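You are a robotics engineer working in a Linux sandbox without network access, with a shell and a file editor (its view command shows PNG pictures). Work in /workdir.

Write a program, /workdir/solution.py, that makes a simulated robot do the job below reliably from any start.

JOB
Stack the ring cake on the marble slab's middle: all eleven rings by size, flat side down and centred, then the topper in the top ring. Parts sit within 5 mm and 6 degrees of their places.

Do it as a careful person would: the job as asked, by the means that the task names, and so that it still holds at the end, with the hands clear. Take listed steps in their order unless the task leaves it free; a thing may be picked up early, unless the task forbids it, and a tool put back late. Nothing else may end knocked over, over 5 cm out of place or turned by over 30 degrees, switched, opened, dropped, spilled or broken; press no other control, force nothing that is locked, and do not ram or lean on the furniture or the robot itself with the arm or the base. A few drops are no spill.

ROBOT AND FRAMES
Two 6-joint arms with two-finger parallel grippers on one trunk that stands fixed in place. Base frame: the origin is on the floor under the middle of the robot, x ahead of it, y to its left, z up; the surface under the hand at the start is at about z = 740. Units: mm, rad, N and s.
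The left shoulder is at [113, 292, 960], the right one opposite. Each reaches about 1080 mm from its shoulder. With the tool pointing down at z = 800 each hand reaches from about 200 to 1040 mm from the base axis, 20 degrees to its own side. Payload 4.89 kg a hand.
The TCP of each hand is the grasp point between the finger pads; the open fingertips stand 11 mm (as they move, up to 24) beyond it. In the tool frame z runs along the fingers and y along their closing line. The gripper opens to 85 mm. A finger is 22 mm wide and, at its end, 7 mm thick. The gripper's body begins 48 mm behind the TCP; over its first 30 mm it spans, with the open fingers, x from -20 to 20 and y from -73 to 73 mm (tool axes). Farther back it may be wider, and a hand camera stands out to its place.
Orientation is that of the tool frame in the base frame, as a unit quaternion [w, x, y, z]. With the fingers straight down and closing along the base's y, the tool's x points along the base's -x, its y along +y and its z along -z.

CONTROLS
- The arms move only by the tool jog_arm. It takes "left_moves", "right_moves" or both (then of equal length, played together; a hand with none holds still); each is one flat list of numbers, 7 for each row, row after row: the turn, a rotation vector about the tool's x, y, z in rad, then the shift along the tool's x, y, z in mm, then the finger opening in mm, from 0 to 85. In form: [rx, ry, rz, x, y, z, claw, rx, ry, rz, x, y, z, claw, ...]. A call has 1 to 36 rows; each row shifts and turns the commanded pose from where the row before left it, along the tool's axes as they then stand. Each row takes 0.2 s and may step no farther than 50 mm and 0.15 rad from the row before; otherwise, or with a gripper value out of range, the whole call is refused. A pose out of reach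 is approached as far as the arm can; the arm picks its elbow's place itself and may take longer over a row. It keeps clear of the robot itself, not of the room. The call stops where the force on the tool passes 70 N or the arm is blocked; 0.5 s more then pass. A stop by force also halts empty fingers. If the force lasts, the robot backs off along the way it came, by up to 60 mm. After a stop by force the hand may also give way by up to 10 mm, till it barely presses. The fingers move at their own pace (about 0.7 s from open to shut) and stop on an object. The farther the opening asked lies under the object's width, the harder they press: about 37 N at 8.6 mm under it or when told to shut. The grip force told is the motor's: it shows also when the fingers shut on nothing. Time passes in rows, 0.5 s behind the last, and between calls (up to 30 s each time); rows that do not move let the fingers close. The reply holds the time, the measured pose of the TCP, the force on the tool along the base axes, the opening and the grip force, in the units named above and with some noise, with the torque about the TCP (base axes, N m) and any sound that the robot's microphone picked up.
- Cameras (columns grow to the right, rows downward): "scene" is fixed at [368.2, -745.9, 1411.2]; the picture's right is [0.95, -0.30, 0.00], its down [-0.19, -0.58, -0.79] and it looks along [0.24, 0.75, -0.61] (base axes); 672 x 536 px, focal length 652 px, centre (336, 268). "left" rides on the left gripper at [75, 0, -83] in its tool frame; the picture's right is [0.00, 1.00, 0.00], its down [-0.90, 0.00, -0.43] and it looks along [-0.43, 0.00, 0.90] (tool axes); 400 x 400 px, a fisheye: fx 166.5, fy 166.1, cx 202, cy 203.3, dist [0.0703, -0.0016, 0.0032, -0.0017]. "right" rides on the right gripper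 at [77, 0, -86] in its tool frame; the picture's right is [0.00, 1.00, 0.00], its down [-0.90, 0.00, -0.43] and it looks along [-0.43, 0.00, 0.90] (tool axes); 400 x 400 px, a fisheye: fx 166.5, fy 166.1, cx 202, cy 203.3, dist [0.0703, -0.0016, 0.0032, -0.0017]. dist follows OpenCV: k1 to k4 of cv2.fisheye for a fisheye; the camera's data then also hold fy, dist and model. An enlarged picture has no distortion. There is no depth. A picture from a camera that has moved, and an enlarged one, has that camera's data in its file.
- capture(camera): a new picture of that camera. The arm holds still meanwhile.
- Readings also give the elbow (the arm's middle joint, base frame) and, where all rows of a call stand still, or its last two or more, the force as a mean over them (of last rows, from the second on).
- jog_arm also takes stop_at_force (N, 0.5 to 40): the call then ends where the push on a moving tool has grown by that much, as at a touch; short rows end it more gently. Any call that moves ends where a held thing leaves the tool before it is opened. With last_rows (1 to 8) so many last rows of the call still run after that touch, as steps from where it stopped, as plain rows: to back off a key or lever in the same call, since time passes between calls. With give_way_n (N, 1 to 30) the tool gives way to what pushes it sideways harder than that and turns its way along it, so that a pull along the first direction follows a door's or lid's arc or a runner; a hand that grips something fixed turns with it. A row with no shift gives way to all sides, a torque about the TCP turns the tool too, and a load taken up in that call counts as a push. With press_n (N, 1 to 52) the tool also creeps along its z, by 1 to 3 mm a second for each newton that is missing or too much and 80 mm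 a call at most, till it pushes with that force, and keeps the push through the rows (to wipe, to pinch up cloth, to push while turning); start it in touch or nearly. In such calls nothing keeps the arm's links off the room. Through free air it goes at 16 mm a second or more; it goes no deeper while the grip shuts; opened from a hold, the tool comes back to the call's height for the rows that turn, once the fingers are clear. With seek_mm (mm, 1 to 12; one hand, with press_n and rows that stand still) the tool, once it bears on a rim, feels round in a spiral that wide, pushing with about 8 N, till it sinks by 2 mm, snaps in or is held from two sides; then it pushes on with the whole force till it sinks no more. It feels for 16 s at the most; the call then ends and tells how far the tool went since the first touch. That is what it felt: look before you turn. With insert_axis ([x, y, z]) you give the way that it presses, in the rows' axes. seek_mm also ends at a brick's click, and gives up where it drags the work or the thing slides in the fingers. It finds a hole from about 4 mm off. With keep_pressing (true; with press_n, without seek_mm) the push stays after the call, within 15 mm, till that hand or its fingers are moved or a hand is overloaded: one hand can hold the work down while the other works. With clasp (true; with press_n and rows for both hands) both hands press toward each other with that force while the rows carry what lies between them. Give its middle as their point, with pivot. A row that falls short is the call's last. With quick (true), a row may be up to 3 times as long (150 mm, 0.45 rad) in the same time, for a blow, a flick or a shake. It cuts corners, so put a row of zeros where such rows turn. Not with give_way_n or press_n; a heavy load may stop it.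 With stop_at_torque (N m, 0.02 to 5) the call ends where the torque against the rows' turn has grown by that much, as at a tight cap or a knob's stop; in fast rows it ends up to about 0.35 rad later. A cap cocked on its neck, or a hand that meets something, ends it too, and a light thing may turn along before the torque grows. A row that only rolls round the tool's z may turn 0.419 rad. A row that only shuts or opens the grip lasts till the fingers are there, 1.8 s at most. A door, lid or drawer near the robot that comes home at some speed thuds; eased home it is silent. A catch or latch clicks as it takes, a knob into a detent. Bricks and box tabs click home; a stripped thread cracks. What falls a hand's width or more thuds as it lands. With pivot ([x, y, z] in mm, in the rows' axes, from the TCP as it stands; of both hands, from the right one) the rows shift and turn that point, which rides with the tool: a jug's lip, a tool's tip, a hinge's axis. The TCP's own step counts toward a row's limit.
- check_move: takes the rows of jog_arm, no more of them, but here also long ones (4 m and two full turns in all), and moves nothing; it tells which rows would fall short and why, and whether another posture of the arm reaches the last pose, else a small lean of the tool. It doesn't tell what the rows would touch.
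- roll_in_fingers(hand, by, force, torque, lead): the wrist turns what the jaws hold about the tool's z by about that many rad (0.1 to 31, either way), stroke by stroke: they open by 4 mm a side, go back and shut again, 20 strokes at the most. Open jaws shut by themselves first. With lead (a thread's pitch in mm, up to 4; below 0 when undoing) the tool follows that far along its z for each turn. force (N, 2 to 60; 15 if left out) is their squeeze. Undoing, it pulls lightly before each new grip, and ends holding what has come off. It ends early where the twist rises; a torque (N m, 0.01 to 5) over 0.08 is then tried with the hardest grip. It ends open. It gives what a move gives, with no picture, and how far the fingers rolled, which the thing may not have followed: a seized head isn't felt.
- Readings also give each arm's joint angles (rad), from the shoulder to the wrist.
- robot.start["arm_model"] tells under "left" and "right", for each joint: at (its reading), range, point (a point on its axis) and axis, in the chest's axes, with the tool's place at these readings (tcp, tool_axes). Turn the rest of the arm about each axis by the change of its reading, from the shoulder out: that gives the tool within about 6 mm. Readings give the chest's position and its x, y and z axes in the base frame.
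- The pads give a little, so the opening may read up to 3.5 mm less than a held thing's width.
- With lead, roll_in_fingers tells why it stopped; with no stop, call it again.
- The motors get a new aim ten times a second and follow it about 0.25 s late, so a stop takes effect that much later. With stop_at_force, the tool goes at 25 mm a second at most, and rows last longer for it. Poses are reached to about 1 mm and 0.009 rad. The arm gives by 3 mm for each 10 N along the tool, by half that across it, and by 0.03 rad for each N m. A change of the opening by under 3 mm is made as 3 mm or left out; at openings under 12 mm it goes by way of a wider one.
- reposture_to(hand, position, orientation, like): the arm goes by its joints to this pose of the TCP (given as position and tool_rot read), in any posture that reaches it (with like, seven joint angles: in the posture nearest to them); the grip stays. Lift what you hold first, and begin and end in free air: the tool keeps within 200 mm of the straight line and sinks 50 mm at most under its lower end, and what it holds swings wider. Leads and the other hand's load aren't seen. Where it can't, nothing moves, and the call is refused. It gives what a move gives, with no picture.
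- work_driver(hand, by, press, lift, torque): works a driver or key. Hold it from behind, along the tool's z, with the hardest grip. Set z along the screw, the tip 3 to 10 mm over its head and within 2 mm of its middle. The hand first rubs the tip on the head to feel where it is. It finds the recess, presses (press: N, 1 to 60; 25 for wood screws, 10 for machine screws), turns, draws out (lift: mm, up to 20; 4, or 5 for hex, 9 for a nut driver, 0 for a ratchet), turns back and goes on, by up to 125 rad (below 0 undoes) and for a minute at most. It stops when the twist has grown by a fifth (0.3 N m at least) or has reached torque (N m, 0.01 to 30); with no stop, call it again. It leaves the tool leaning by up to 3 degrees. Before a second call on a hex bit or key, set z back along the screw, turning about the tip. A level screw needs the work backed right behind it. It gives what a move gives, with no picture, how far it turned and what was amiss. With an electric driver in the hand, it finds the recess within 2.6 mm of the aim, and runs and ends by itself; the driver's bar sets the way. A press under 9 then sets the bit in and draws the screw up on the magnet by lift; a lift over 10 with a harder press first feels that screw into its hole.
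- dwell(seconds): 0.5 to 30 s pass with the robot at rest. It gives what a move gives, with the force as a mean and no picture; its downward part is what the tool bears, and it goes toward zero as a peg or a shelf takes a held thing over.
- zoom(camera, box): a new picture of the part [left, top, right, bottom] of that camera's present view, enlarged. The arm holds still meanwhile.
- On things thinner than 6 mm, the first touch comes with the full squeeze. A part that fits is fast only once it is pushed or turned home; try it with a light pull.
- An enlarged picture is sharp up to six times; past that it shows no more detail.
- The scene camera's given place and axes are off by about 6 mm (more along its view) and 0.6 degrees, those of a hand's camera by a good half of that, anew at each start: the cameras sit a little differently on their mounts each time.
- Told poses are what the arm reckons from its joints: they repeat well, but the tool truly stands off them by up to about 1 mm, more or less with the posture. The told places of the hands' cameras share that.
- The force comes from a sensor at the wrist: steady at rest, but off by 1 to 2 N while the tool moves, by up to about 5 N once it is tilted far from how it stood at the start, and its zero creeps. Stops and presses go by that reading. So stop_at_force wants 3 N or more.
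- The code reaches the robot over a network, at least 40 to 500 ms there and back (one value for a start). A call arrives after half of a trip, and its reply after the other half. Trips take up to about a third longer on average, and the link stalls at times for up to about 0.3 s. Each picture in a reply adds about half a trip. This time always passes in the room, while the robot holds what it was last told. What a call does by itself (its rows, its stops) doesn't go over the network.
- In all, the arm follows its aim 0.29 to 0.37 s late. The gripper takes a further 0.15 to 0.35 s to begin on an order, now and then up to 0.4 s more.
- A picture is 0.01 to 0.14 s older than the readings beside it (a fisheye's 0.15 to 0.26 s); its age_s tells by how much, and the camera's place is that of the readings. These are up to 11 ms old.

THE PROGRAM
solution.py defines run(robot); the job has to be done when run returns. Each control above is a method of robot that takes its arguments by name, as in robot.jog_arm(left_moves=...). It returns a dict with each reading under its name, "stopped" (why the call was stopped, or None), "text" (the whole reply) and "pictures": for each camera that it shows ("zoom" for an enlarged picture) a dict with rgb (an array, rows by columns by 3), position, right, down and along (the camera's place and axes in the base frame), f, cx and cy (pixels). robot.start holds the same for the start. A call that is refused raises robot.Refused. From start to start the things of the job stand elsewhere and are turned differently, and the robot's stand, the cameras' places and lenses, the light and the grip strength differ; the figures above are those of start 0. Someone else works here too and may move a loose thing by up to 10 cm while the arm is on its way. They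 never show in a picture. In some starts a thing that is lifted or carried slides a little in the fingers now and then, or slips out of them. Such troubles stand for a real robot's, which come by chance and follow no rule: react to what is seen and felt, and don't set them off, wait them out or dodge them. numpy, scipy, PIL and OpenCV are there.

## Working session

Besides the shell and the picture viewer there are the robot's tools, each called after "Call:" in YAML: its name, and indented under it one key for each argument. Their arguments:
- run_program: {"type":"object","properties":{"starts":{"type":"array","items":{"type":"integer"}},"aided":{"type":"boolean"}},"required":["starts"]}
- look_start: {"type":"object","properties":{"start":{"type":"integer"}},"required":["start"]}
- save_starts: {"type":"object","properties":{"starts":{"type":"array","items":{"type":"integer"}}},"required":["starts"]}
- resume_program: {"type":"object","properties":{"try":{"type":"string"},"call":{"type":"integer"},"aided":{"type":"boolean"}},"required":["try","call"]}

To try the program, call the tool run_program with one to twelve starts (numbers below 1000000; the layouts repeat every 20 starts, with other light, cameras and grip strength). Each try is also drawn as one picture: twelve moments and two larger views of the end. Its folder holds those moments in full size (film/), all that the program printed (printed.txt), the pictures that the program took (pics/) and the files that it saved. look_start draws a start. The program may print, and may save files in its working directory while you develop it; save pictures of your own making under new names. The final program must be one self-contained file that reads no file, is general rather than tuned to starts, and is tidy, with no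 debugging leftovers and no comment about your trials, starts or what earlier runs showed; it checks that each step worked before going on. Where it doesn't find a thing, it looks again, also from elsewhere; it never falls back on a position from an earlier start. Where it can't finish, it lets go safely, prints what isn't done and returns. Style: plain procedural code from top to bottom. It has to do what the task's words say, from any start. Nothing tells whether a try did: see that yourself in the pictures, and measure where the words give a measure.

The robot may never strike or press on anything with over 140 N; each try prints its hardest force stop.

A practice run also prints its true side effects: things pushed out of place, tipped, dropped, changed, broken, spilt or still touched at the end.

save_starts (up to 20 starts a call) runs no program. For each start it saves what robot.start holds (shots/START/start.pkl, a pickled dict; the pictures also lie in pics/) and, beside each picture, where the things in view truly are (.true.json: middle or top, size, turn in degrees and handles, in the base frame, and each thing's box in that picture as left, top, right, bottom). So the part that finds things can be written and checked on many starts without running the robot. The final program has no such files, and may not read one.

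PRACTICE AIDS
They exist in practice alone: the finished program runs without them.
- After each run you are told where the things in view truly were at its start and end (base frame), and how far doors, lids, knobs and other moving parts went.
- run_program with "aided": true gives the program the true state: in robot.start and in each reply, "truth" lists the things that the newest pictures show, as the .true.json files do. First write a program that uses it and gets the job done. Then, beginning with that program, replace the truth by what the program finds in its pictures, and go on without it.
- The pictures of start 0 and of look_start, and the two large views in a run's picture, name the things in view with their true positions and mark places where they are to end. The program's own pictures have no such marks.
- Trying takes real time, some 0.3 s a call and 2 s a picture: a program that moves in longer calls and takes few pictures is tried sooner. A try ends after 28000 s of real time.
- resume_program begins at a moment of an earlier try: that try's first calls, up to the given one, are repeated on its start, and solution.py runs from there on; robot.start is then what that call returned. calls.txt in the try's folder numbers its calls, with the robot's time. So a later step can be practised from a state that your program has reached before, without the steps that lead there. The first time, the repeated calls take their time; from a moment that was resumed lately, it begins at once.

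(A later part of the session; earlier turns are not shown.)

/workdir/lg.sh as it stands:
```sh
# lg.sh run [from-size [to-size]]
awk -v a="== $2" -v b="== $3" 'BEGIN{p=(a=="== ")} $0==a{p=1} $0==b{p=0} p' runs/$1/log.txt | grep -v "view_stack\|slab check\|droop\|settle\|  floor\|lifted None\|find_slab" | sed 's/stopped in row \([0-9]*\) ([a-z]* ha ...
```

View /workdir/runs/068_start124/film.png

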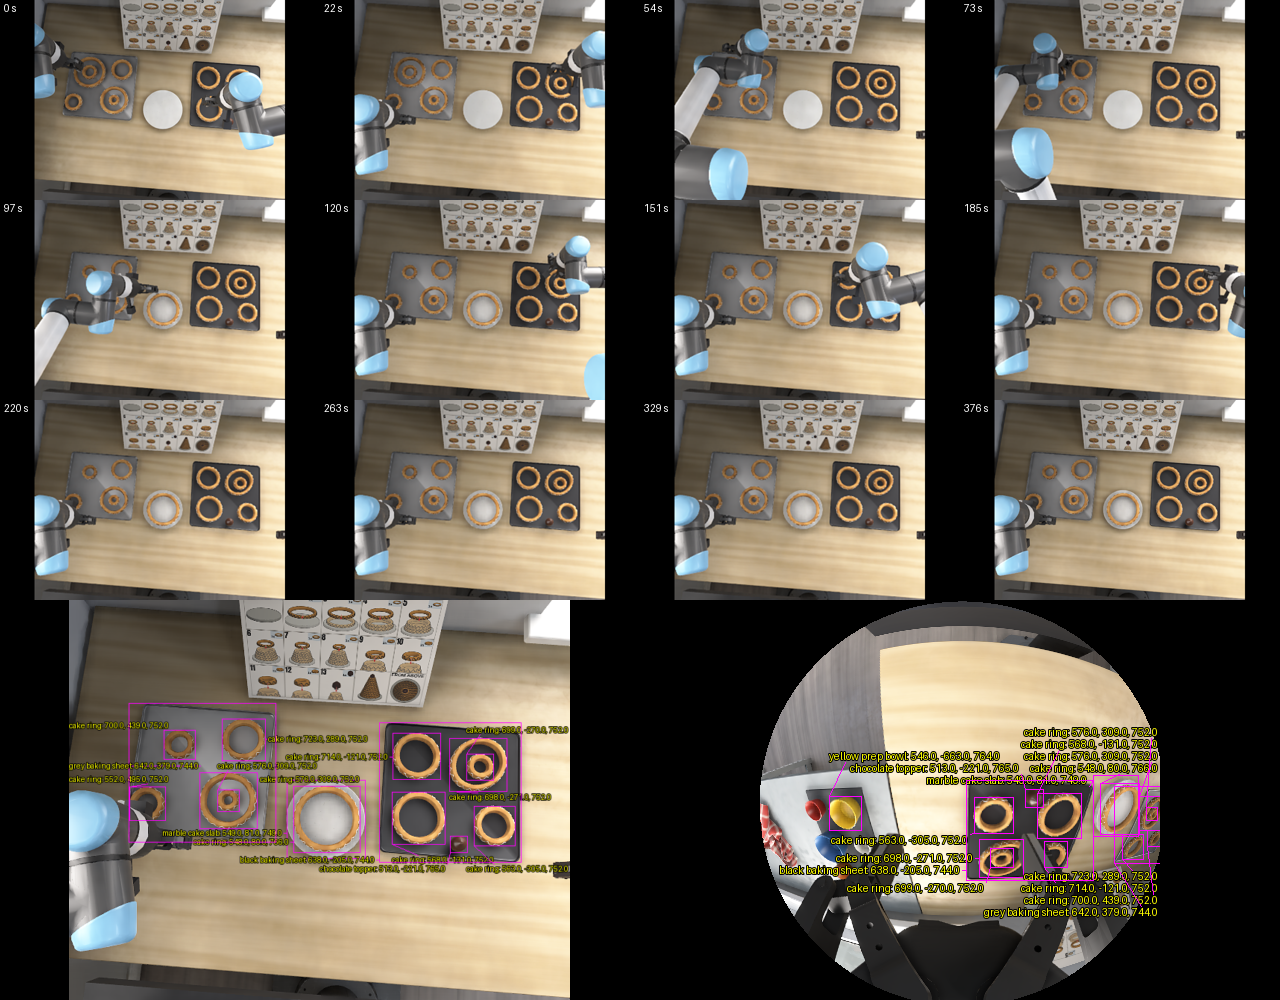

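```bash
cd /workdir && cat > t57.py <<'E'
import re
rows=[]
for l in open('/tmp/t50.txt'):
    p=l.split()
    sq=[tuple(float(v) for v in x.split('/')) for x in p if x.count('/')==2]
    c,w,F=sq[-1]
    rows.append((round(w-c,1),l.strip()))
for d,l in sorted(rows)[:60]: print(d,l)
import collections
print(sorted(collections.Counter(d for d,_ in rows).items()))
E
python3 t57.py
```

```text
0.3 130 054_113 13.3/13.6/3.8  h19 wider 0.1
0.4 130 063_114 13.2/13.6/2.2  LEFT wider -1.1
0.4 150 054_111 13.2/15.8/3.3 12.8/13.2/20.1  LEFT wider -3.8
0.5 130 054_113 13.3/14.5/5.7 13.1/15.8/4.2 12.8/13.3/1.4  h38 wider 0.8
0.8 140 054_113 13.3/14.1/5.7  h1 wider 0.5
0.8 150 054_111 13.2/14.0/5.4  h1 o8 w14.0 F5.2 wider -0.2
0.9 130 063_114 13.1/14.0/4.4  LEFT wider 0.3
0.9 150 054_111 13.1/14.0/3.9  LEFT wider -3.9
0.9 150 054_113 13.2/14.1/6.9  h1 o2 w14.0 F6.6 wider 0.9
1.0 100 067_114 13.8/14.8/4.0  h1 o3 w14.8 F3.7 wider -0.1
1.0 130 047_106 12.6/13.6/5.7  h1 o2 w13.6 F5.4 wider -2.0
1.0 130 054_112 13.4/14.4/4.7  h1 o1 w14.4 F4.2 wider 0.6
1.0 130 054_112 13.4/14.4/4.8  h1 wider 0.6
1.0 140 047_103 12.6/13.6/4.8  h1 o1 w13.6 F4.6 wider -1.1
1.0 140 047_106 12.6/13.6/6.1  h1 o2 w13.6 F5.6 wider -0.2
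1.0 140 068_124 13.0/14.0/6.9  LEFT wider 1.2
1.1 130 047_103 12.6/13.7/5.7  h0 o2 w13.6 F4.9 wider -1.5
1.1 130 048_111 12.6/13.7/5.0  h0 wider -1.9
1.1 130 054_110 13.4/14.5/2.5  h24 wider -0.2
1.1 130 054_112 13.3/14.4/5.2  h1 o2 w14.1 F5.4 wider 0.6
1.1 130 054_113 13.4/14.5/3.2  LEFT wider 0.8
1.1 130 054_113 13.4/14.5/5.2  h0 o2 w14.5 F4.5 wider 0.8
1.1 130 063_116 13.2/14.3/4.5  h0 o2 w14.3 F4.6 wider -0.4
1.1 130 063_116 13.2/14.3/4.7  h1 o2 w14.3 F4.2 wider 2.7
1.1 130 063_116 13.2/14.3/4.8  h1 o1 w14.3 F4.2 wider 0.3
1.1 130 063_116 13.2/14.3/4.8  h1 o2 w14.3 F4.6 wider 0.4
1.1 130 067_116 13.2/14.3/4.7  h26 o4 w14.3 F4.3 wider 0.1
1.1 130 067_116 13.2/14.3/4.8  h24 o4 w14.3 F4.9 wider 0.1
1.1 130 067_116 13.2/14.3/4.8  h26 o3 w14.1 F4.0 wider -0.0
1.1 130 067_116 13.2/14.3/4.9  h22 o3 w14.3 F4.7 wider 0.0
1.1 130 067_116 13.2/14.3/5.0  h1 o2 w14.3 F4.5 wider 0.1
1.1 130 067_116 13.2/14.3/5.0  h22 o2 w14.3 F4.4 wider 0.2
1.1 130 067_116 13.2/14.3/5.1  h20 o2 w14.3 F5.0 wider 0.1
1.1 130 067_116 13.2/14.3/5.2  h20 o3 w14.3 F5.0 wider -0.1
1.1 130 067_116 13.2/14.3/5.3  h15 o2 w14.3 F3.6 wider 0.1
1.1 140 054_112 13.3/14.4/4.9  h2 o0 w14.4 F4.6 wider 0.3
1.1 150 047_102 12.6/13.7/7.8  h0 o2 w13.6 F7.6 wider 0.5
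1.1 150 054_112 13.2/14.4/4.6 13.0/14.1/5.7  h2 o1 w14.1 F5.6 wider 1.1
1.2 130 067_116 13.1/14.3/4.2  h25 o4 w14.3 F4.2 wider 0.1
1.2 130 067_116 13.1/14.3/4.4  h23 o3 w14.3 F4.7 wider 0.2
1.2 130 067_116 13.1/14.3/4.8  h24 o3 w14.3 F4.7 wider 0.2
1.2 130 067_116 13.1/14.3/4.9  h18 o2 w14.3 F4.7 wider 0.2
1.2 130 067_116 13.1/14.3/5.3  h22 o3 w14.3 F5.0 wider -0.1
1.2 130 067_117 13.1/14.3/4.2  h7 o20 LEFT w13.3 F0.0 wider 1.5
1.2 130 068_119 13.2/14.4/5.3  h1 o1 w13.9 F4.5 wider 0.0
1.2 130 068_120 13.2/14.4/5.7  h1 o1 w14.0 F4.1 wider 0.4
1.2 130 068_122 13.2/14.4/5.9  h0 o2 w14.4 F5.4 wider 0.3
1.2 140 048_111 12.6/13.8/5.4  h1 o0 w13.7 F5.2 wider -0.6
1.2 140 063_116 13.1/14.3/4.6  h2 o1 w14.3 F4.5 wider -2.4
1.2 140 067_116 13.1/14.3/4.6  h2 o1 w14.3 F4.6 wider -0.2
1.2 140 067_117 13.1/14.3/4.7  h15 wider 1.5
1.2 140 068_123 13.0/14.2/7.0  h0 o2 w14.1 F6.1 wider 0.1
1.2 150 047_103 12.6/13.8/5.8  h1 o1 w13.6 F6.2 wider 1.0
1.2 150 048_111 12.6/13.8/6.1  h1 o2 w13.7 F6.1 wider 0.2
1.2 150 067_115 13.0/14.4/5.1 12.7/13.9/6.1  h2 o0 w13.9 F4.9 wider 1.0
1.2 150 068_120 12.8/14.0/6.0  h2 o0 w13.6 F5.8 wider 0.7
1.2 150 068_124 12.8/14.0/6.9  h1 o2 w13.5 F6.5 wider 0.9
1.3 130 047_101 12.6/13.9/6.5  h0 o2 w13.7 F5.7 wider 0.4
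1.3 130 048_111 12.6/13.9/4.7 12.0/13.3/7.3  h0 o2 w13.3 F6.9 wider -3.3
1.3 130 067_116 13.0/14.3/5.3  h22 o2 w14.3 F5.7 wider -0.1
[(0.3, 1), (0.4, 2), (0.5, 1), (0.8, 2), (0.9, 3), (1.0, 7), (1.1, 22), (1.2, 19), (1.3, 20), (1.4, 11), (1.5, 4), (1.6, 9), (1.7, 12), (1.8, 8), (1.9, 11), (2.0, 9), (2.1, 7), (2.2, 6), (2.3, 5), (2.4, 3), (2.5, 1), (2.6, 3), (2.8, 1), (2.9, 1), (3.1, 1)]
```

```bash
cd /workdir && cat > exp_sq.py <<'E'
import numpy as np
H='right'
LEVELS=[12.4,12.6,12.8,13.4,13.2]
def run(robot):
    def jog(rows):
        r=robot.jog_arm(**{H+'_moves':[float(v) for row in rows for v in row]}); return r
    def s(r): return '%.1f/%.1f%s'%(r[H+'_gripper_width'],r[H+'_finger_force'],'!' if r['stopped'] else '')
    for c in LEVELS:
        out=[]
        r=jog([[0]*6+[20.2]]+[[0]*6+[c]]*4); out.append(s(r))
        for _ in range(8): out.append(s(robot.dwell(seconds=0.5)))
        r=jog([[0,0,0,0,0,-4,c]]+[[0,0,0,0,0,-7.75,c]]*4+[[0]*6+[c]]*3); out.append('| '+s(r))
        if r['stopped']: print(c,*out); break
        for _ in range(8): out.append(s(robot.dwell(seconds=0.5)))
        r=jog([[0,0,0,0,0,7,c]]*4+[[0,0,0,0,0,1.75,c]]*4+[[0]*6+[c]]*2); out.append('| '+s(r))
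        jog([[0]*6+[26]]*3)
        print(c,*out)
E
cp exp_sq.py solution.py
```

```text
(no output)
```

Call:
resume_program:
  try: "068_start124"
  call: 61

```text
start 124: the program ran to its end; ended at 258 s after 90 calls; force stops 0; side effects: cake ring1 broken; cake ring1 is still touched; picture: runs/069_start124/film.png
truly, at the start (base frame, mm): marble cake slab middle [549.0, 81.0, 749.0], turned -100.0 degrees; cake ring middle [700.0, 439.0, 752.0], turned 90.0 degrees; cake ring middle [698.0, -271.0, 752.0], turned 130.0 degrees; cake ring middle [576.0, 309.0, 752.0], turned 170.0 degrees; cake ring middle [568.0, -131.0, 752.0], turned -150.0 degrees; cake ring middle [714.0, -121.0, 752.0], turned -110.0 degrees; cake ring middle [723.0, 289.0, 752.0], turned -70.0 degrees; cake ring middle [563.0, -305.0, 752.0], turned -30.0 degrees; cake ring middle [552.0, 495.0, 752.0], turned -11.0 degrees; cake ring middle [700.0, 439.0, 752.0], turned 50.0 degrees; cake ring middle [698.0, -271.0, 752.0], turned 90.0 degrees; cake ring middle [576.0, 309.0, 752.0], turned 130.0 degrees; chocolate topper middle [513.0, -221.0, 765.0], turned 90.0 degrees; grey baking sheet middle [642.0, 379.0, 744.0], turned -90.0 degrees; black baking sheet middle [638.0, -205.0, 744.0], turned -90.0 degrees
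truly, at the end (base frame, mm): marble cake slab middle [549.0, 81.0, 749.0], turned -100.0 degrees; cake ring middle [548.0, 80.0, 766.0], turned 91.0 degrees; cake ring middle [698.0, -270.0, 753.0], turned 130.0 degrees; cake ring middle [576.0, 309.0, 752.0], turned 170.0 degrees; cake ring middle [568.0, -131.0, 752.0], turned -150.0 degrees; cake ring middle [714.0, -121.0, 752.0], turned -110.0 degrees; cake ring middle [723.0, 289.0, 752.0], turned -70.0 degrees; cake ring middle [563.0, -305.0, 752.0], turned -30.0 degrees; cake ring middle [552.0, 495.0, 752.0], turned -11.0 degrees; cake ring middle [700.0, 439.0, 752.0], turned 50.0 degrees; cake ring middle [704.0, -264.0, 752.0], turned 89.0 degrees; cake ring middle [576.0, 309.0, 752.0], turned 130.0 degrees; chocolate topper middle [513.0, -221.0, 765.0], turned 90.0 degrees; black baking sheet middle [638.0, -205.0, 744.0], turned -90.0 degrees; grey baking sheet middle [642.0, 379.0, 744.0], turned -90.0 degrees; ring cake leaflet middle [930.0, 80.0, 873.0], turned -89.0 degrees
12.4 13.5/8.6 13.5/4.2 14.0/5.0 14.0/5.8 14.0/5.1 14.0/5.6 14.0/6.1 14.0/5.1 14.0/5.5 | 14.0/6.0 14.0/5.7 14.0/5.5 14.0/5.0 14.0/5.8 14.0/6.6 14.0/5.4 14.0/5.3 14.0/5.7 | 14.0/5.7
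12.6 14.0/6.7 13.5/6.5 14.0/5.5 13.5/6.0 13.5/6.4 13.5/6.3 13.5/6.1 14.0/6.6 13.5/6.6 | 13.5/6.1 13.5/6.0 13.5/5.8 13.5/6.6 13.5/5.9 13.5/5.9 13.5/6.1 13.5/6.1 13.5/6.2 | 13.5/6.2
12.8 14.0/6.6 14.0/5.3 14.0/6.0 14.0/6.1 14.0/5.0 14.0/5.7 14.0/5.9 14.0/5.6 14.0/4.9 | 14.0/5.4 14.0/6.0 14.0/5.8 14.0/5.5 14.0/5.5 14.0/5.3 14.0/5.2 14.0/5.9 14.0/5.9 | 14.0/5.5
13.4 14.3/4.1 14.3/3.6 14.3/4.1 14.3/3.8 14.3/4.2 14.3/4.4 14.3/3.6 14.3/3.9 14.3/4.2 | 14.3/4.2 14.3/4.5 14.3/4.3 14.3/4.8 14.3/4.2 14.3/4.2 14.3/3.9 14.3/4.4 14.3/3.9 | 14.3/4.3
13.2 22.7/0.1 14.0/3.2 13.5/2.6 13.5/2.1 13.5/2.2 13.5/1.4 13.5/2.2 13.5/2.2 13.5/1.7 | 13.5/2.0!
```

```bash
cd /workdir && cat > exp_sq.py <<'E'
import numpy as np
H='right'
LEVELS=[13.8]*3+[13.6]*4+[13.4]*6+[12.8]*8+[12.6]*8+[12.4]*8+[12.9]*4+[13.3]*4+[13.0]*4+[13.1]*4
def run(robot):
    def jog(rows):
        r=robot.jog_arm(**{H+'_moves':[float(v) for row in rows for v in row]}); return r
    last=None
    for c in LEVELS:
        rs=[jog([[0]*6+[20.2]]+[[0]*6+[c]]*4)]+[robot.dwell(seconds=0.5) for _ in range(4)]
        w=np.array([r[H+'_gripper_width'] for r in rs]); F=np.array([r[H+'_finger_force'] for r in rs])
        if c!=last: print('\n',c,end=': ')
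        last=c
        print('%.1f/%.1f'%(w[1:].mean(),F[1:].mean()),end=' ')
        if np.ptp(w)>0.9 or F.max()>10 or F[1:].mean()<2.5: print('BOOM',w,F); break
E
cp exp_sq.py solution.py; grep -n "dwell" runs/068_start125/calls.txt | head -30 | tr '\n' ' '; sh lg.sh 068_start125 150 130 | grep -E "last|squeeze|=="
```

```text
35:35 68.5 s dwell 36:36 69.7 s dwell 37:37 70.9 s dwell 39:39 74.2 s dwell 40:40 75.4 s dwell 41:41 76.6 s dwell 59:59 109.8 s dwell 60:60 110.9 s dwell 61:61 112.1 s dwell 63:63 116.1 s dwell 64:64 117.2 s dwell 65:65 118.4 s dwell 67:67 122.0 s dwell 68:68 123.1 s dwell 69:69 124.3 s dwell 95:95 177.9 s dwell 96:96 179.1 s dwell 97:97 180.3 s dwell 99:99 184.0 s dwell 100:100 185.2 s dwell 101:101 186.3 s dwell 131:131 245.5 s dwell 132:132 246.7 s dwell 133:133 247.9 s dwell 135:135 251.4 s dwell 136:136 252.6 s dwell 137:137 253.8 s dwell 405:405 779.6 s dwell 435:435 838.9 s dwell 436:436 840.6 s dwell == 150
 last pinch dir 156 ph -1 [ 1. 0.4 -0. ] wider 0.5 share 0.73 err [ 0.3 -0.4]
 squeeze 12.80 14.53 6.00
 squeeze 12.00 14.13 6.40
 last pinch dir 133 ph -1 [ 0.9 -0. -0. ] wider 0.3 share 0.75 err [ 0.4 -1.2]
 squeeze 12.60 14.53 6.40
 squeeze 11.60 14.13 7.40
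 squeeze 11.10 14.00 7.20
== 140
 last pinch dir 38 ph 0 [ 0. -0. 0.] wider 0.4 share 0.72 err [0.9 1.2]
 squeeze 13.00 14.80 4.30
 squeeze 12.10 14.27 5.60
```

Call:
resume_program:
  try: "068_start124"
  call: 61

```text
start 124: the program ran to its end; ended at 149 s after 15 calls; force stops 0; side effects: cake ring1 broken; cake ring1 is still touched; picture: runs/070_start124/film.png
truly, at the start (base frame, mm): marble cake slab middle [549.0, 81.0, 749.0], turned -100.0 degrees; cake ring middle [700.0, 439.0, 752.0], turned 90.0 degrees; cake ring middle [698.0, -271.0, 752.0], turned 130.0 degrees; cake ring middle [576.0, 309.0, 752.0], turned 170.0 degrees; cake ring middle [568.0, -131.0, 752.0], turned -150.0 degrees; cake ring middle [714.0, -121.0, 752.0], turned -110.0 degrees; cake ring middle [723.0, 289.0, 752.0], turned -70.0 degrees; cake ring middle [563.0, -305.0, 752.0], turned -30.0 degrees; cake ring middle [552.0, 495.0, 752.0], turned -11.0 degrees; cake ring middle [700.0, 439.0, 752.0], turned 50.0 degrees; cake ring middle [698.0, -271.0, 752.0], turned 90.0 degrees; cake ring middle [576.0, 309.0, 752.0], turned 130.0 degrees; chocolate topper middle [513.0, -221.0, 765.0], turned 90.0 degrees; grey baking sheet middle [642.0, 379.0, 744.0], turned -90.0 degrees; black baking sheet middle [638.0, -205.0, 744.0], turned -90.0 degrees
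truly, at the end (base frame, mm): marble cake slab middle [549.0, 81.0, 749.0], turned -100.0 degrees; cake ring middle [548.0, 80.0, 766.0], turned 91.0 degrees; cake ring middle [698.0, -270.0, 752.0], turned 130.0 degrees; cake ring middle [576.0, 309.0, 752.0], turned 170.0 degrees; cake ring middle [568.0, -131.0, 752.0], turned -150.0 degrees; cake ring middle [714.0, -121.0, 752.0], turned -110.0 degrees; cake ring middle [723.0, 289.0, 752.0], turned -70.0 degrees; cake ring middle [563.0, -305.0, 752.0], turned -30.0 degrees; cake ring middle [552.0, 495.0, 752.0], turned -11.0 degrees; cake ring middle [700.0, 439.0, 752.0], turned 50.0 degrees; cake ring middle [704.0, -265.0, 752.0], turned 89.0 degrees; cake ring middle [576.0, 309.0, 752.0], turned 130.0 degrees; chocolate topper middle [513.0, -221.0, 765.0], turned 90.0 degrees; black baking sheet middle [638.0, -205.0, 744.0], turned -90.0 degrees; grey baking sheet middle [642.0, 379.0, 744.0], turned -90.0 degrees; ring cake leaflet middle [930.0, 80.0, 873.0], turned -89.0 degrees

 13.8: 14.9/3.5 14.3/5.1 14.3/0.9 BOOM [24.  14.3 14.3 14.3 14.3] [1.5 1.5 0.6 0.5 1. ]
```

```bash
cd /workdir && sed -i 's/^LEVELS=.*/LEVELS=[12.6]*15+[12.4]*15+[12.8]*15+[12.2]*5/' exp_sq.py && cp exp_sq.py solution.py
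```

```text
(no output)
```

Call:
resume_program:
  try: "068_start124"
  call: 61

```text
start 124: the program ran to its end; ended at 162 s after 25 calls; force stops 0; side effects: cake ring1 broken; cake ring1 is still touched; picture: runs/071_start124/film.png
truly, at the start (base frame, mm): marble cake slab middle [549.0, 81.0, 749.0], turned -100.0 degrees; cake ring middle [700.0, 439.0, 752.0], turned 90.0 degrees; cake ring middle [698.0, -271.0, 752.0], turned 130.0 degrees; cake ring middle [576.0, 309.0, 752.0], turned 170.0 degrees; cake ring middle [568.0, -131.0, 752.0], turned -150.0 degrees; cake ring middle [714.0, -121.0, 752.0], turned -110.0 degrees; cake ring middle [723.0, 289.0, 752.0], turned -70.0 degrees; cake ring middle [563.0, -305.0, 752.0], turned -30.0 degrees; cake ring middle [552.0, 495.0, 752.0], turned -11.0 degrees; cake ring middle [700.0, 439.0, 752.0], turned 50.0 degrees; cake ring middle [698.0, -271.0, 752.0], turned 90.0 degrees; cake ring middle [576.0, 309.0, 752.0], turned 130.0 degrees; chocolate topper middle [513.0, -221.0, 765.0], turned 90.0 degrees; grey baking sheet middle [642.0, 379.0, 744.0], turned -90.0 degrees; black baking sheet middle [638.0, -205.0, 744.0], turned -90.0 degrees
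truly, at the end (base frame, mm): marble cake slab middle [549.0, 81.0, 749.0], turned -100.0 degrees; cake ring middle [548.0, 80.0, 766.0], turned 91.0 degrees; cake ring middle [698.0, -270.0, 752.0], turned 130.0 degrees; cake ring middle [576.0, 309.0, 752.0], turned 170.0 degrees; cake ring middle [568.0, -131.0, 752.0], turned -150.0 degrees; cake ring middle [714.0, -121.0, 752.0], turned -110.0 degrees; cake ring middle [723.0, 289.0, 752.0], turned -70.0 degrees; cake ring middle [563.0, -305.0, 752.0], turned -30.0 degrees; cake ring middle [552.0, 495.0, 752.0], turned -11.0 degrees; cake ring middle [700.0, 439.0, 752.0], turned 50.0 degrees; cake ring middle [704.0, -264.0, 752.0], turned 88.0 degrees; cake ring middle [576.0, 309.0, 752.0], turned 130.0 degrees; chocolate topper middle [513.0, -221.0, 765.0], turned 90.0 degrees; black baking sheet middle [638.0, -205.0, 744.0], turned -90.0 degrees; grey baking sheet middle [642.0, 379.0, 744.0], turned -90.0 degrees; ring cake leaflet middle [930.0, 80.0, 873.0], turned -89.0 degrees

 12.6: 13.5/7.2 13.9/4.9 13.5/7.5 13.9/4.8 14.5/14.0 BOOM [13.5 12.7 14.9 13.2 17.3] [ 7.8 40.7  7.   6.4  1.8]
```

```bash
cd /workdir && cat > exp_sq.py <<'E'
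import numpy as np
H='right'
LEVELS=[12.6]*15+[12.4]*15+[12.8]*10+[13.2]*10
def run(robot):
    def jog(rows):
        r=robot.jog_arm(**{H+'_moves':[float(v) for row in rows for v in row]}); return r
    last=None
    for c in LEVELS:
        r=jog([[0]*6+[20.2]]+[[0]*6+[c+3.1]]*4)
        rs=[jog([[0]*6+[c]]*4)]+[robot.dwell(seconds=0.5) for _ in range(4)]
        w=np.array([r[H+'_gripper_width'] for r in rs]); F=np.array([r[H+'_finger_force'] for r in rs])
        if c!=last: print('\n',c,'(%.1f/%.1f)'%(r[H+'_gripper_width'],r[H+'_finger_force']),end=': ')
        last=c
        print('%.1f/%.1f'%(w[1:].mean(),F[1:].mean()),end=' ')
        if np.ptp(w)>0.9 or F.max()>10 or F[1:].mean()<2.5: print('BOOM',w,F); break
E
cp exp_sq.py solution.py
```

```text
(no output)
```

Call:
resume_program:
  try: "068_start124"
  call: 61

```text
start 124: the program ran to its end; ended at 154 s after 18 calls; force stops 0; side effects: cake ring1 broken; cake ring1 is still touched; picture: runs/072_start124/film.png
truly, at the start (base frame, mm): marble cake slab middle [549.0, 81.0, 749.0], turned -100.0 degrees; cake ring middle [700.0, 439.0, 752.0], turned 90.0 degrees; cake ring middle [698.0, -271.0, 752.0], turned 130.0 degrees; cake ring middle [576.0, 309.0, 752.0], turned 170.0 degrees; cake ring middle [568.0, -131.0, 752.0], turned -150.0 degrees; cake ring middle [714.0, -121.0, 752.0], turned -110.0 degrees; cake ring middle [723.0, 289.0, 752.0], turned -70.0 degrees; cake ring middle [563.0, -305.0, 752.0], turned -30.0 degrees; cake ring middle [552.0, 495.0, 752.0], turned -11.0 degrees; cake ring middle [700.0, 439.0, 752.0], turned 50.0 degrees; cake ring middle [698.0, -271.0, 752.0], turned 90.0 degrees; cake ring middle [576.0, 309.0, 752.0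], turned 130.0 degrees; chocolate topper middle [513.0, -221.0, 765.0], turned 90.0 degrees; grey baking sheet middle [642.0, 379.0, 744.0], turned -90.0 degrees; black baking sheet middle [638.0, -205.0, 744.0], turned -90.0 degrees
truly, at the end (base frame, mm): marble cake slab middle [549.0, 81.0, 749.0], turned -100.0 degrees; cake ring middle [548.0, 80.0, 766.0], turned 91.0 degrees; cake ring middle [698.0, -270.0, 752.0], turned 130.0 degrees; cake ring middle [576.0, 309.0, 752.0], turned 170.0 degrees; cake ring middle [568.0, -131.0, 752.0], turned -150.0 degrees; cake ring middle [714.0, -121.0, 752.0], turned -110.0 degrees; cake ring middle [723.0, 289.0, 752.0], turned -70.0 degrees; cake ring middle [563.0, -305.0, 752.0], turned -30.0 degrees; cake ring middle [552.0, 495.0, 752.0], turned -11.0 degrees; cake ring middle [700.0, 439.0, 752.0], turned 50.0 degrees; cake ring middle [704.0, -264.0, 752.0], turned 88.0 degrees; cake ring middle [576.0, 309.0, 752.0], turned 130.0 degrees; chocolate topper middle [513.0, -221.0, 765.0], turned 90.0 degrees; black baking sheet middle [638.0, -205.0, 744.0], turned -90.0 degrees; grey baking sheet middle [642.0, 379.0, 744.0], turned -90.0 degrees; ring cake leaflet middle [930.0, 80.0, 873.0], turned -89.0 degrees

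 12.6 (19.2/1.5): 13.5/5.5 13.5/6.1 13.4/3.5 BOOM [12.7 14.  13.2 13.2 13.2] [40.1  5.8  3.5  2.3  2.3]
```

```bash
cd /workdir && cat > exp_sq.py <<'E'
import numpy as np
H='right'
PLAN=[('up',2.5,0,0),('ph22',0,22.5,0),('ph11',0,11,0),('yaw8',0,0,8),('base',0,0,0)]
N=14
def run(robot):
    def jog(rows,**k):
        return robot.jog_arm(**{H+'_moves':[float(v) for row in rows for v in row]},**k)
    r=robot.start; p=np.array(r[H+'_position']); 
    from scipy.spatial.transform import Rotation
    w,x,y,z=r[H+'_tool_rot']; R=Rotation.from_quat([x,y,z,w]).as_matrix()
    cen=R.T@(np.array([698.3,-270.6,p[2]])-p); print('centre',cen)
    def go(up,ph,yaw,s):
        jog([[0]*6+[26]]*2+[[0,0,0,0,0,-25,26]])
        if s<0 and yaw: jog([[0,0,np.radians(-yaw),0,0,0,26]])
        if ph: jog([[0,0,s*np.radians(ph)/4,0,0,0,26]]*4,pivot=[0,float(cen[1]),0])
        if s>0 and yaw: jog([[0,0,np.radians(yaw),0,0,0,26]])
        jog([[0]*6+[26]]*2+[[0,0,0,0,0,(25-s*up)/8,26]]*8+[[0]*6+[26]]*2)
    for name,up,ph,yaw in PLAN:
        go(up,ph,yaw,1); print('\n',name,end=': ')
        for i in range(N):
            c=[13.0,12.6,13.2,12.8][i%4]
            rs=[jog([[0]*6+[20.2]]+[[0]*6+[c]]*4)]+[robot.dwell(seconds=1.0) for _ in range(2)]
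            w=np.array([r[H+'_gripper_width'] for r in rs]); F=np.array([r[H+'_finger_force'] for r in rs])
            print('%.1f/%.1f'%(w[1:].mean(),F[1:].mean()),end=' ')
            if np.ptp(w)>1.0 or F.max()>11 or F[1:].mean()<2.5: print('BOOM',c,w,F); return
        go(up,ph,yaw,-1)
E
cp exp_sq.py solution.py
```

```text
(no output)
```

Call:
resume_program:
  try: "068_start124"
  call: 61

```text
start 124: the program ran to its end; ended at 201 s after 35 calls; force stops 0; side effects: cake ring1 broken; cake ring1 is still touched; picture: runs/073_start124/film.png
truly, at the start (base frame, mm): marble cake slab middle [549.0, 81.0, 749.0], turned -100.0 degrees; cake ring middle [700.0, 439.0, 752.0], turned 90.0 degrees; cake ring middle [698.0, -271.0, 752.0], turned 130.0 degrees; cake ring middle [576.0, 309.0, 752.0], turned 170.0 degrees; cake ring middle [568.0, -131.0, 752.0], turned -150.0 degrees; cake ring middle [714.0, -121.0, 752.0], turned -110.0 degrees; cake ring middle [723.0, 289.0, 752.0], turned -70.0 degrees; cake ring middle [563.0, -305.0, 752.0], turned -30.0 degrees; cake ring middle [552.0, 495.0, 752.0], turned -11.0 degrees; cake ring middle [700.0, 439.0, 752.0], turned 50.0 degrees; cake ring middle [698.0, -271.0, 752.0], turned 90.0 degrees; cake ring middle [576.0, 309.0, 752.0], turned 130.0 degrees; chocolate topper middle [513.0, -221.0, 765.0], turned 90.0 degrees; grey baking sheet middle [642.0, 379.0, 744.0], turned -90.0 degrees; black baking sheet middle [638.0, -205.0, 744.0], turned -90.0 degrees
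truly, at the end (base frame, mm): marble cake slab middle [549.0, 81.0, 749.0], turned -100.0 degrees; cake ring middle [548.0, 80.0, 766.0], turned 91.0 degrees; cake ring middle [698.0, -270.0, 752.0], turned 130.0 degrees; cake ring middle [576.0, 309.0, 752.0], turned 170.0 degrees; cake ring middle [568.0, -131.0, 752.0], turned -150.0 degrees; cake ring middle [714.0, -121.0, 752.0], turned -110.0 degrees; cake ring middle [723.0, 289.0, 752.0], turned -70.0 degrees; cake ring middle [563.0, -305.0, 752.0], turned -30.0 degrees; cake ring middle [552.0, 495.0, 752.0], turned -11.0 degrees; cake ring middle [700.0, 439.0, 752.0], turned 50.0 degrees; cake ring middle [705.0, -263.0, 752.0], turned 88.0 degrees; cake ring middle [576.0, 309.0, 752.0], turned 130.0 degrees; chocolate topper middle [513.0, -221.0, 765.0], turned 90.0 degrees; black baking sheet middle [638.0, -205.0, 744.0], turned -90.0 degrees; grey baking sheet middle [642.0, 379.0, 744.0], turned -90.0 degrees; ring cake leaflet middle [930.0, 80.0, 873.0], turned -89.0 degrees
centre [-3.16502421e-02 -6.15988898e+01  2.75265854e-01]

 up: 14.0/6.5 14.0/5.8 14.0/6.1 14.0/6.7 14.3/4.3 14.0/6.5 14.0/4.5 14.0/7.0 14.0/5.8 13.8/6.8 18.1/1.0 BOOM 13.2 [14.  22.7 13.5] [7.6 0.1 1.9]
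```

```bash
cd /workdir && sed -i "s/^PLAN=.*/PLAN=[('ph22',0,22.5,0),('ph11',0,11,0),('yaw8',0,0,8),('base',0,0,0)]/; s/^N=14/N=20/" exp_sq.py && cp exp_sq.py solution.py
```

```text
(no output)
```

Call:
resume_program:
  try: "068_start124"
  call: 61

```text
start 124: the program ran to its end; ended at 178 s after 24 calls; force stops 0; side effects: cake ring1 broken; cake ring1 is still touched; picture: runs/074_start124/film.png
truly, at the start (base frame, mm): marble cake slab middle [549.0, 81.0, 749.0], turned -100.0 degrees; cake ring middle [700.0, 439.0, 752.0], turned 90.0 degrees; cake ring middle [698.0, -271.0, 752.0], turned 130.0 degrees; cake ring middle [576.0, 309.0, 752.0], turned 170.0 degrees; cake ring middle [568.0, -131.0, 752.0], turned -150.0 degrees; cake ring middle [714.0, -121.0, 752.0], turned -110.0 degrees; cake ring middle [723.0, 289.0, 752.0], turned -70.0 degrees; cake ring middle [563.0, -305.0, 752.0], turned -30.0 degrees; cake ring middle [552.0, 495.0, 752.0], turned -11.0 degrees; cake ring middle [700.0, 439.0, 752.0], turned 50.0 degrees; cake ring middle [698.0, -271.0, 752.0], turned 90.0 degrees; cake ring middle [576.0, 309.0, 752.0], turned 130.0 degrees; chocolate topper middle [513.0, -221.0, 765.0], turned 90.0 degrees; grey baking sheet middle [642.0, 379.0, 744.0], turned -90.0 degrees; black baking sheet middle [638.0, -205.0, 744.0], turned -90.0 degrees
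truly, at the end (base frame, mm): marble cake slab middle [549.0, 81.0, 749.0], turned -100.0 degrees; cake ring middle [548.0, 80.0, 766.0], turned 91.0 degrees; cake ring middle [698.0, -270.0, 752.0], turned 130.0 degrees; cake ring middle [576.0, 309.0, 752.0], turned 170.0 degrees; cake ring middle [568.0, -131.0, 752.0], turned -150.0 degrees; cake ring middle [714.0, -121.0, 752.0], turned -110.0 degrees; cake ring middle [723.0, 289.0, 752.0], turned -70.0 degrees; cake ring middle [563.0, -305.0, 752.0], turned -30.0 degrees; cake ring middle [552.0, 495.0, 752.0], turned -11.0 degrees; cake ring middle [700.0, 439.0, 752.0], turned 50.0 degrees; cake ring middle [705.0, -268.0, 752.0], turned 89.0 degrees; cake ring middle [576.0, 309.0, 752.0], turned 130.0 degrees; chocolate topper middle [513.0, -221.0, 765.0], turned 90.0 degrees; black baking sheet middle [638.0, -205.0, 744.0], turned -90.0 degrees; grey baking sheet middle [642.0, 379.0, 744.0], turned -90.0 degrees; ring cake leaflet middle [930.0, 80.0, 873.0], turned -89.0 degrees
centre [-3.16502421e-02 -6.15988898e+01  2.75265854e-01]

 ph22: 14.0/6.0 13.5/7.2 14.0/5.8 14.0/5.7 14.2/4.5 14.0/5.2 14.2/3.2 BOOM 13.2 [12.4 14.3 14. ] [40.2  3.6  2.9]
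```

```bash
cd /workdir && tail -8 runs/071_start124/calls.txt; cat > solution.py <<'E'
import numpy as np, cv2
def run(robot):
    ims=[]
    for i in range(24):
        r=robot.capture(camera='right')
        t=[t for t in r['truth'] if t['name']=='cake ring' and abs(t['centre'][0]-700)<25 and abs(t['centre'][1]+268)<25]
        t.sort(key=lambda t:-t['size'][0])
        print(i,r.get('clock'),[(x['centre'],x['size'],x['tilt']) for x in t])
        ims.append(r['pictures']['right']['rgb'][130:330,100:300])
    cv2.imwrite('seq.png',np.vstack([np.hstack(ims[k:k+6]) for k in range(0,24,6)])[...,::-1])
    r=robot.dwell(seconds=0.5); print(r['text'])
E
```

```text
79 152.5 s dwell
80 153.7 s dwell
81 154.9 s dwell
82 157.5 s jog_arm
83 158.7 s dwell
84 159.9 s dwell
85 161.1 s dwell
86 162.3 s dwell
```

Call:
resume_program:
  try: "071_start124"
  call: 82
  aided: true

```text
start 124: the program ran to its end; ended at 166 s after 25 calls; force stops 0; side effects: cake ring1 broken; cake ring1 is still touched; picture: runs/075_start124/film.png
truly, at the start (base frame, mm): marble cake slab middle [549.0, 81.0, 749.0], turned -100.0 degrees; cake ring middle [700.0, 439.0, 752.0], turned 90.0 degrees; cake ring middle [698.0, -271.0, 752.0], turned 130.0 degrees; cake ring middle [576.0, 309.0, 752.0], turned 170.0 degrees; cake ring middle [568.0, -131.0, 752.0], turned -150.0 degrees; cake ring middle [714.0, -121.0, 752.0], turned -110.0 degrees; cake ring middle [723.0, 289.0, 752.0], turned -70.0 degrees; cake ring middle [563.0, -305.0, 752.0], turned -30.0 degrees; cake ring middle [552.0, 495.0, 752.0], turned -11.0 degrees; cake ring middle [700.0, 439.0, 752.0], turned 50.0 degrees; cake ring middle [698.0, -271.0, 752.0], turned 90.0 degrees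; cake ring middle [576.0, 309.0, 752.0], turned 130.0 degrees; chocolate topper middle [513.0, -221.0, 765.0], turned 90.0 degrees; grey baking sheet middle [642.0, 379.0, 744.0], turned -90.0 degrees; black baking sheet middle [638.0, -205.0, 744.0], turned -90.0 degrees
truly, at the end (base frame, mm): marble cake slab middle [549.0, 81.0, 749.0], turned -100.0 degrees; cake ring middle [548.0, 80.0, 766.0], turned 91.0 degrees; cake ring middle [698.0, -270.0, 752.0], turned 130.0 degrees; cake ring middle [576.0, 309.0, 752.0], turned 170.0 degrees; cake ring middle [568.0, -131.0, 752.0], turned -150.0 degrees; cake ring middle [714.0, -121.0, 752.0], turned -110.0 degrees; cake ring middle [723.0, 289.0, 752.0], turned -70.0 degrees; cake ring middle [563.0, -305.0, 752.0], turned -30.0 degrees; cake ring middle [552.0, 495.0, 752.0], turned -11.0 degrees; cake ring middle [700.0, 439.0, 752.0], turned 50.0 degrees; cake ring middle [704.0, -264.0, 752.0], turned 88.0 degrees; cake ring middle [576.0, 309.0, 752.0], turned 130.0 degrees; chocolate topper middle [513.0, -221.0, 765.0], turned 90.0 degrees; black baking sheet middle [638.0, -205.0, 744.0], turned -90.0 degrees; grey baking sheet middle [642.0, 379.0, 744.0], turned -90.0 degrees; ring cake leaflet middle [930.0, 80.0, 873.0], turned -89.0 degrees
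, 752.0], [140.0, 140.0, 16.0], 0), ([704.0, -265.0, 752.0], [60.0, 60.0, 16.0], 0)]
9 None [([698.0, -270.0, 752.0], [140.0, 140.0, 16.0], 0), ([704.0, -265.0, 752.0], [60.0, 60.0, 16.0], 0)]
10 None [([698.0, -270.0, 752.0], [140.0, 140.0, 16.0], 0), ([704.0, -265.0, 752.0], [60.0, 60.0, 16.0], 0)]
11 None [([698.0, -270.0, 752.0], [140.0, 140.0, 16.0], 0), ([704.0, -265.0, 752.0], [60.0, 60.0, 16.0], 0)]
12 None [([698.0, -270.0, 752.0], [140.0, 140.0, 16.0], 0), ([704.0, -265.0, 752.0], [60.0, 60.0, 16.0], 0)]
13 None [([698.0, -270.0, 752.0], [140.0, 140.0, 16.0], 0), ([708.0, -260.0, 753.0], [60.0, 60.0, 16.0], 1)]
14 None [([698.0, -270.0, 752.0], [140.0, 140.0, 16.0], 0), ([704.0, -264.0, 752.0], [60.0, 60.0, 16.0], 0)]
15 None [([698.0, -270.0, 752.0], [140.0, 140.0, 16.0], 0), ([704.0, -264.0, 752.0], [60.0, 60.0, 16.0], 0)]
16 None [([698.0, -270.0, 752.0], [140.0, 140.0, 16.0], 0), ([704.0, -264.0, 752.0], [60.0, 60.0, 16.0], 0)]
17 None [([698.0, -270.0, 752.0], [140.0, 140.0, 16.0], 0), ([704.0, -264.0, 752.0], [60.0, 60.0, 16.0], 0)]
18 None [([698.0, -270.0, 752.0], [140.0, 140.0, 16.0], 0), ([704.0, -264.0, 752.0], [60.0, 60.0, 16.0], 0)]
19 None [([698.0, -270.0, 752.0], [140.0, 140.0, 16.0], 0), ([704.0, -264.0, 752.0], [60.0, 60.0, 16.0], 0)]
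20 None [([698.0, -270.0, 752.0], [140.0, 140.0, 16.0], 0), ([704.0, -264.0, 752.0], [60.0, 60.0, 16.0], 0)]
21 None [([698.0, -270.0, 752.0], [140.0, 140.0, 16.0], 0), ([704.0, -264.0, 752.0], [60.0, 60.0, 16.0], 0)]
22 None [([698.0, -270.0, 752.0], [140.0, 140.0, 16.0], 0), ([704.0, -264.0, 752.0], [60.0, 60.0, 16.0], 0)]
23 None [([698.0, -270.0, 752.0], [140.0, 140.0, 16.0], 0), ([704.0, -264.0, 752.0], [60.0, 60.0, 16.0], 0)]
clock: 166.1
left_position: [449.4, 379.8, 999.7]
left_tool_rot: [0.002, 0.0, 1.0, 0.001]
left_ft_force: [0.0, -0.4, 0.5]
left_mean force: [0.3, -0.4, 0.4]
left_moment: [0.07, -0.01, 0.01]
left_gripper_width: 85.3
left_finger_force: 0.2
left_joint angles: [-0.246, -0.244, 0.0, 2.155, 1.915, 1.573, -0.246]
left_elbow: [-37.9, 388.0, 1372.1]
right_position: [745.2, -231.0, 768.8]
right_tool_rot: [0.0, 0.423, 0.906, 0.001]
right_ft_force: [0.2, -0.2, 0.2]
right_mean force: [0.09, 0.0, 0.19]
right_moment: [0.04, 0.05, -0.01]
right_gripper_width: 13.2
right_finger_force: 2.7
right_joint angles: [0.079, 0.777, 0.0, 1.496, 2.274, 1.569, 0.951]
right_elbow: [355.8, -389.0, 1262.9]
chest position: [-0.1, 0.0, 960.0]
chest axes: [[1.0, 0.0, 0.0], [0.0, 1.0, 0.0], [0.0, 0.0, 1.0]]
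```

View /workdir/runs/075_start124/seq.png

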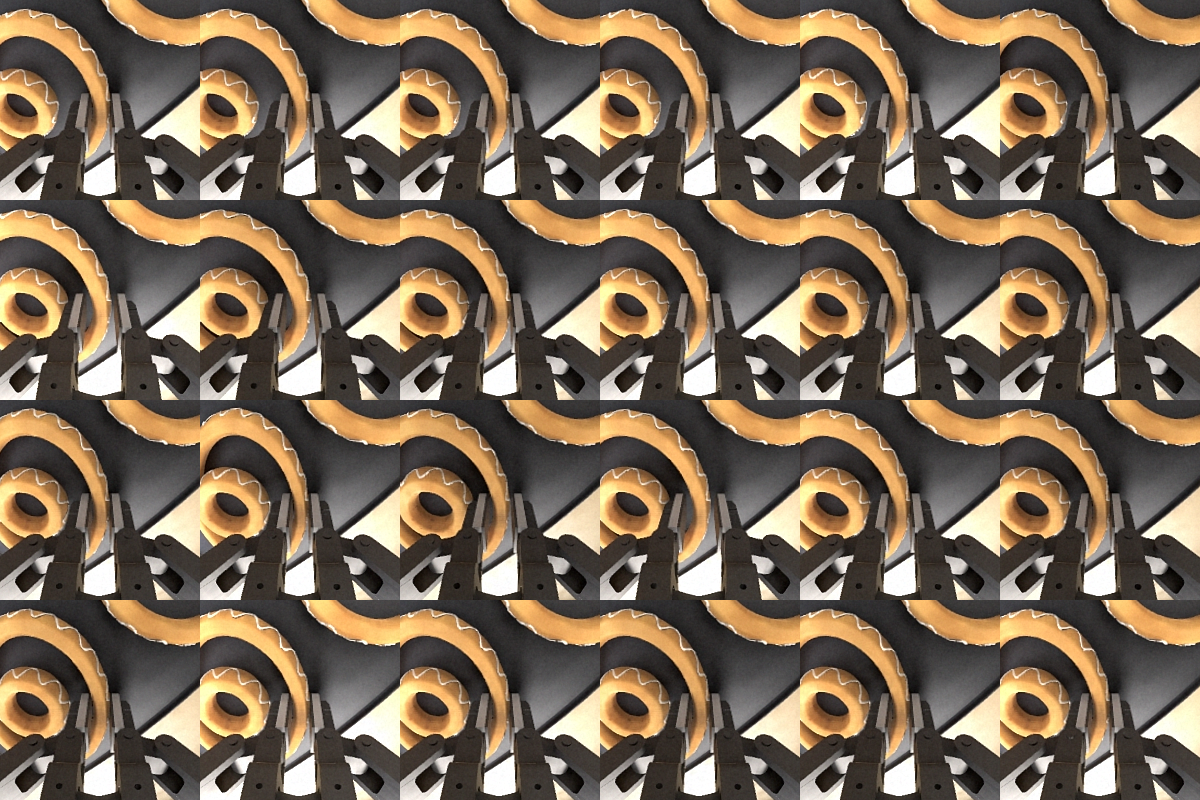

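```bash
cd /workdir && head -9 runs/075_start124/printed.txt | cut -c1-140
```

```text
0 None [([698.0, -270.0, 752.0], [140.0, 140.0, 16.0], 0), ([698.0, -271.0, 752.0], [60.0, 60.0, 16.0], 0)]
1 None [([698.0, -270.0, 752.0], [140.0, 140.0, 16.0], 0), ([698.0, -271.0, 752.0], [60.0, 60.0, 16.0], 0)]
2 None [([698.0, -270.0, 752.0], [140.0, 140.0, 16.0], 0), ([699.0, -270.0, 752.0], [60.0, 60.0, 16.0], 0)]
3 None [([698.0, -270.0, 752.0], [140.0, 140.0, 16.0], 0), ([700.0, -269.0, 752.0], [60.0, 60.0, 16.0], 0)]
4 None [([698.0, -270.0, 752.0], [140.0, 140.0, 16.0], 0), ([703.0, -266.0, 752.0], [60.0, 60.0, 16.0], 0)]
5 None [([698.0, -270.0, 752.0], [140.0, 140.0, 16.0], 0), ([704.0, -265.0, 752.0], [60.0, 60.0, 16.0], 0)]
6 None [([698.0, -270.0, 752.0], [140.0, 140.0, 16.0], 0), ([704.0, -265.0, 752.0], [60.0, 60.0, 16.0], 0)]
7 None [([698.0, -270.0, 752.0], [140.0, 140.0, 16.0], 0), ([704.0, -265.0, 752.0], [60.0, 60.0, 16.0], 0)]
8 None [([698.0, -270.0, 752.0], [140.0, 140.0, 16.0], 0), ([704.0, -265.0, 752.0], [60.0, 60.0, 16.0], 0)]
```

```bash
cd /workdir && cat > exp_sq.py <<'E'
import numpy as np
H='right'
LEVELS=[12.2]*20+[12.0]*15+[12.4]*20
def run(robot):
    def jog(rows):
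        r=robot.jog_arm(**{H+'_moves':[float(v) for row in rows for v in row]}); return r
    last=None
    for c in LEVELS:
        rs=[jog([[0]*6+[20.2]]+[[0]*6+[c]]*4)]+[robot.dwell(seconds=1.0) for _ in range(2)]
        w=np.array([r[H+'_gripper_width'] for r in rs]); F=np.array([r[H+'_finger_force'] for r in rs])
        if c!=last: print('\n',c,end=': ')
        last=c
        print('%.1f/%.1f'%(w[1:].mean(),F[1:].mean()),end=' ')
        if np.ptp(w)>1.0 or F.max()>12 or F[1:].mean()<2.5: print('BOOM',w,F); break
E
cp exp_sq.py solution.py
```

```text
(no output)
```

Call:
resume_program:
  try: "068_start124"
  call: 61

```text
start 124: the program ran to its end; ended at 279 s after 72 calls; force stops 0; side effects: cake ring1 broken; cake ring1 is still touched; picture: runs/076_start124/film.png
truly, at the start (base frame, mm): marble cake slab middle [549.0, 81.0, 749.0], turned -100.0 degrees; cake ring middle [700.0, 439.0, 752.0], turned 90.0 degrees; cake ring middle [698.0, -271.0, 752.0], turned 130.0 degrees; cake ring middle [576.0, 309.0, 752.0], turned 170.0 degrees; cake ring middle [568.0, -131.0, 752.0], turned -150.0 degrees; cake ring middle [714.0, -121.0, 752.0], turned -110.0 degrees; cake ring middle [723.0, 289.0, 752.0], turned -70.0 degrees; cake ring middle [563.0, -305.0, 752.0], turned -30.0 degrees; cake ring middle [552.0, 495.0, 752.0], turned -11.0 degrees; cake ring middle [700.0, 439.0, 752.0], turned 50.0 degrees; cake ring middle [698.0, -271.0, 752.0], turned 90.0 degrees; cake ring middle [576.0, 309.0, 752.0], turned 130.0 degrees; chocolate topper middle [513.0, -221.0, 765.0], turned 90.0 degrees; grey baking sheet middle [642.0, 379.0, 744.0], turned -90.0 degrees; black baking sheet middle [638.0, -205.0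, 744.0], turned -90.0 degrees
truly, at the end (base frame, mm): marble cake slab middle [549.0, 81.0, 749.0], turned -100.0 degrees; cake ring middle [548.0, 80.0, 766.0], turned 91.0 degrees; cake ring middle [698.0, -270.0, 752.0], turned 130.0 degrees; cake ring middle [576.0, 309.0, 752.0], turned 170.0 degrees; cake ring middle [568.0, -131.0, 752.0], turned -150.0 degrees; cake ring middle [714.0, -121.0, 752.0], turned -110.0 degrees; cake ring middle [723.0, 289.0, 752.0], turned -70.0 degrees; cake ring middle [563.0, -305.0, 752.0], turned -30.0 degrees; cake ring middle [552.0, 495.0, 752.0], turned -11.0 degrees; cake ring middle [700.0, 439.0, 752.0], turned 50.0 degrees; cake ring middle [706.0, -262.0, 752.0], turned 88.0 degrees; cake ring middle [576.0, 309.0, 752.0], turned 130.0 degrees; chocolate topper middle [513.0, -221.0, 765.0], turned 90.0 degrees; black baking sheet middle [638.0, -205.0, 744.0], turned -90.0 degrees; grey baking sheet middle [642.0, 379.0, 744.0], turned -90.0 degrees; ring cake leaflet middle [930.0, 80.0, 873.0], turned -89.0 degrees

 12.2: 13.8/6.9 13.5/7.7 13.3/8.3 13.5/5.7 13.2/7.8 13.2/8.0 13.2/7.8 13.2/7.5 13.5/5.0 13.5/6.7 13.2/7.5 13.5/5.5 13.5/6.6 13.2/7.8 13.5/6.2 13.5/6.5 13.5/6.1 13.3/4.6 13.5/5.2 13.2/7.3 
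 12.0: 13.2/7.0 13.2/7.5 13.2/7.5 12.7/12.6 BOOM [13.2 13.5 11.9] [ 6.1  6.7 18.5]
```

```bash
cd /workdir && ls runs/075_start124/pics | head; python3 - <<'E'
import cv2,glob,numpy as np
fs=sorted(glob.glob('runs/075_start124/pics/*right*.png')); print(len(fs),fs[:3])
fs=fs[-24:]
ims=[cv2.resize(cv2.imread(fs[i])[190:330,140:260],None,fx=2.6,fy=2.6,interpolation=cv2.INTER_CUBIC) for i in (0,2,3,4,5,6,7,8)]
cv2.imwrite('/tmp/a.png',np.vstack([np.hstack(ims[:4]),np.hstack(ims[4:])]))
E
```

```text
106_right.json
106_right.png
107_right.json
107_right.png
108_right.json
108_right.png
109_right.json
109_right.png
110_right.json
110_right.png
24 ['runs/075_start124/pics/106_right.png', 'runs/075_start124/pics/107_right.png', 'runs/075_start124/pics/108_right.png']
```

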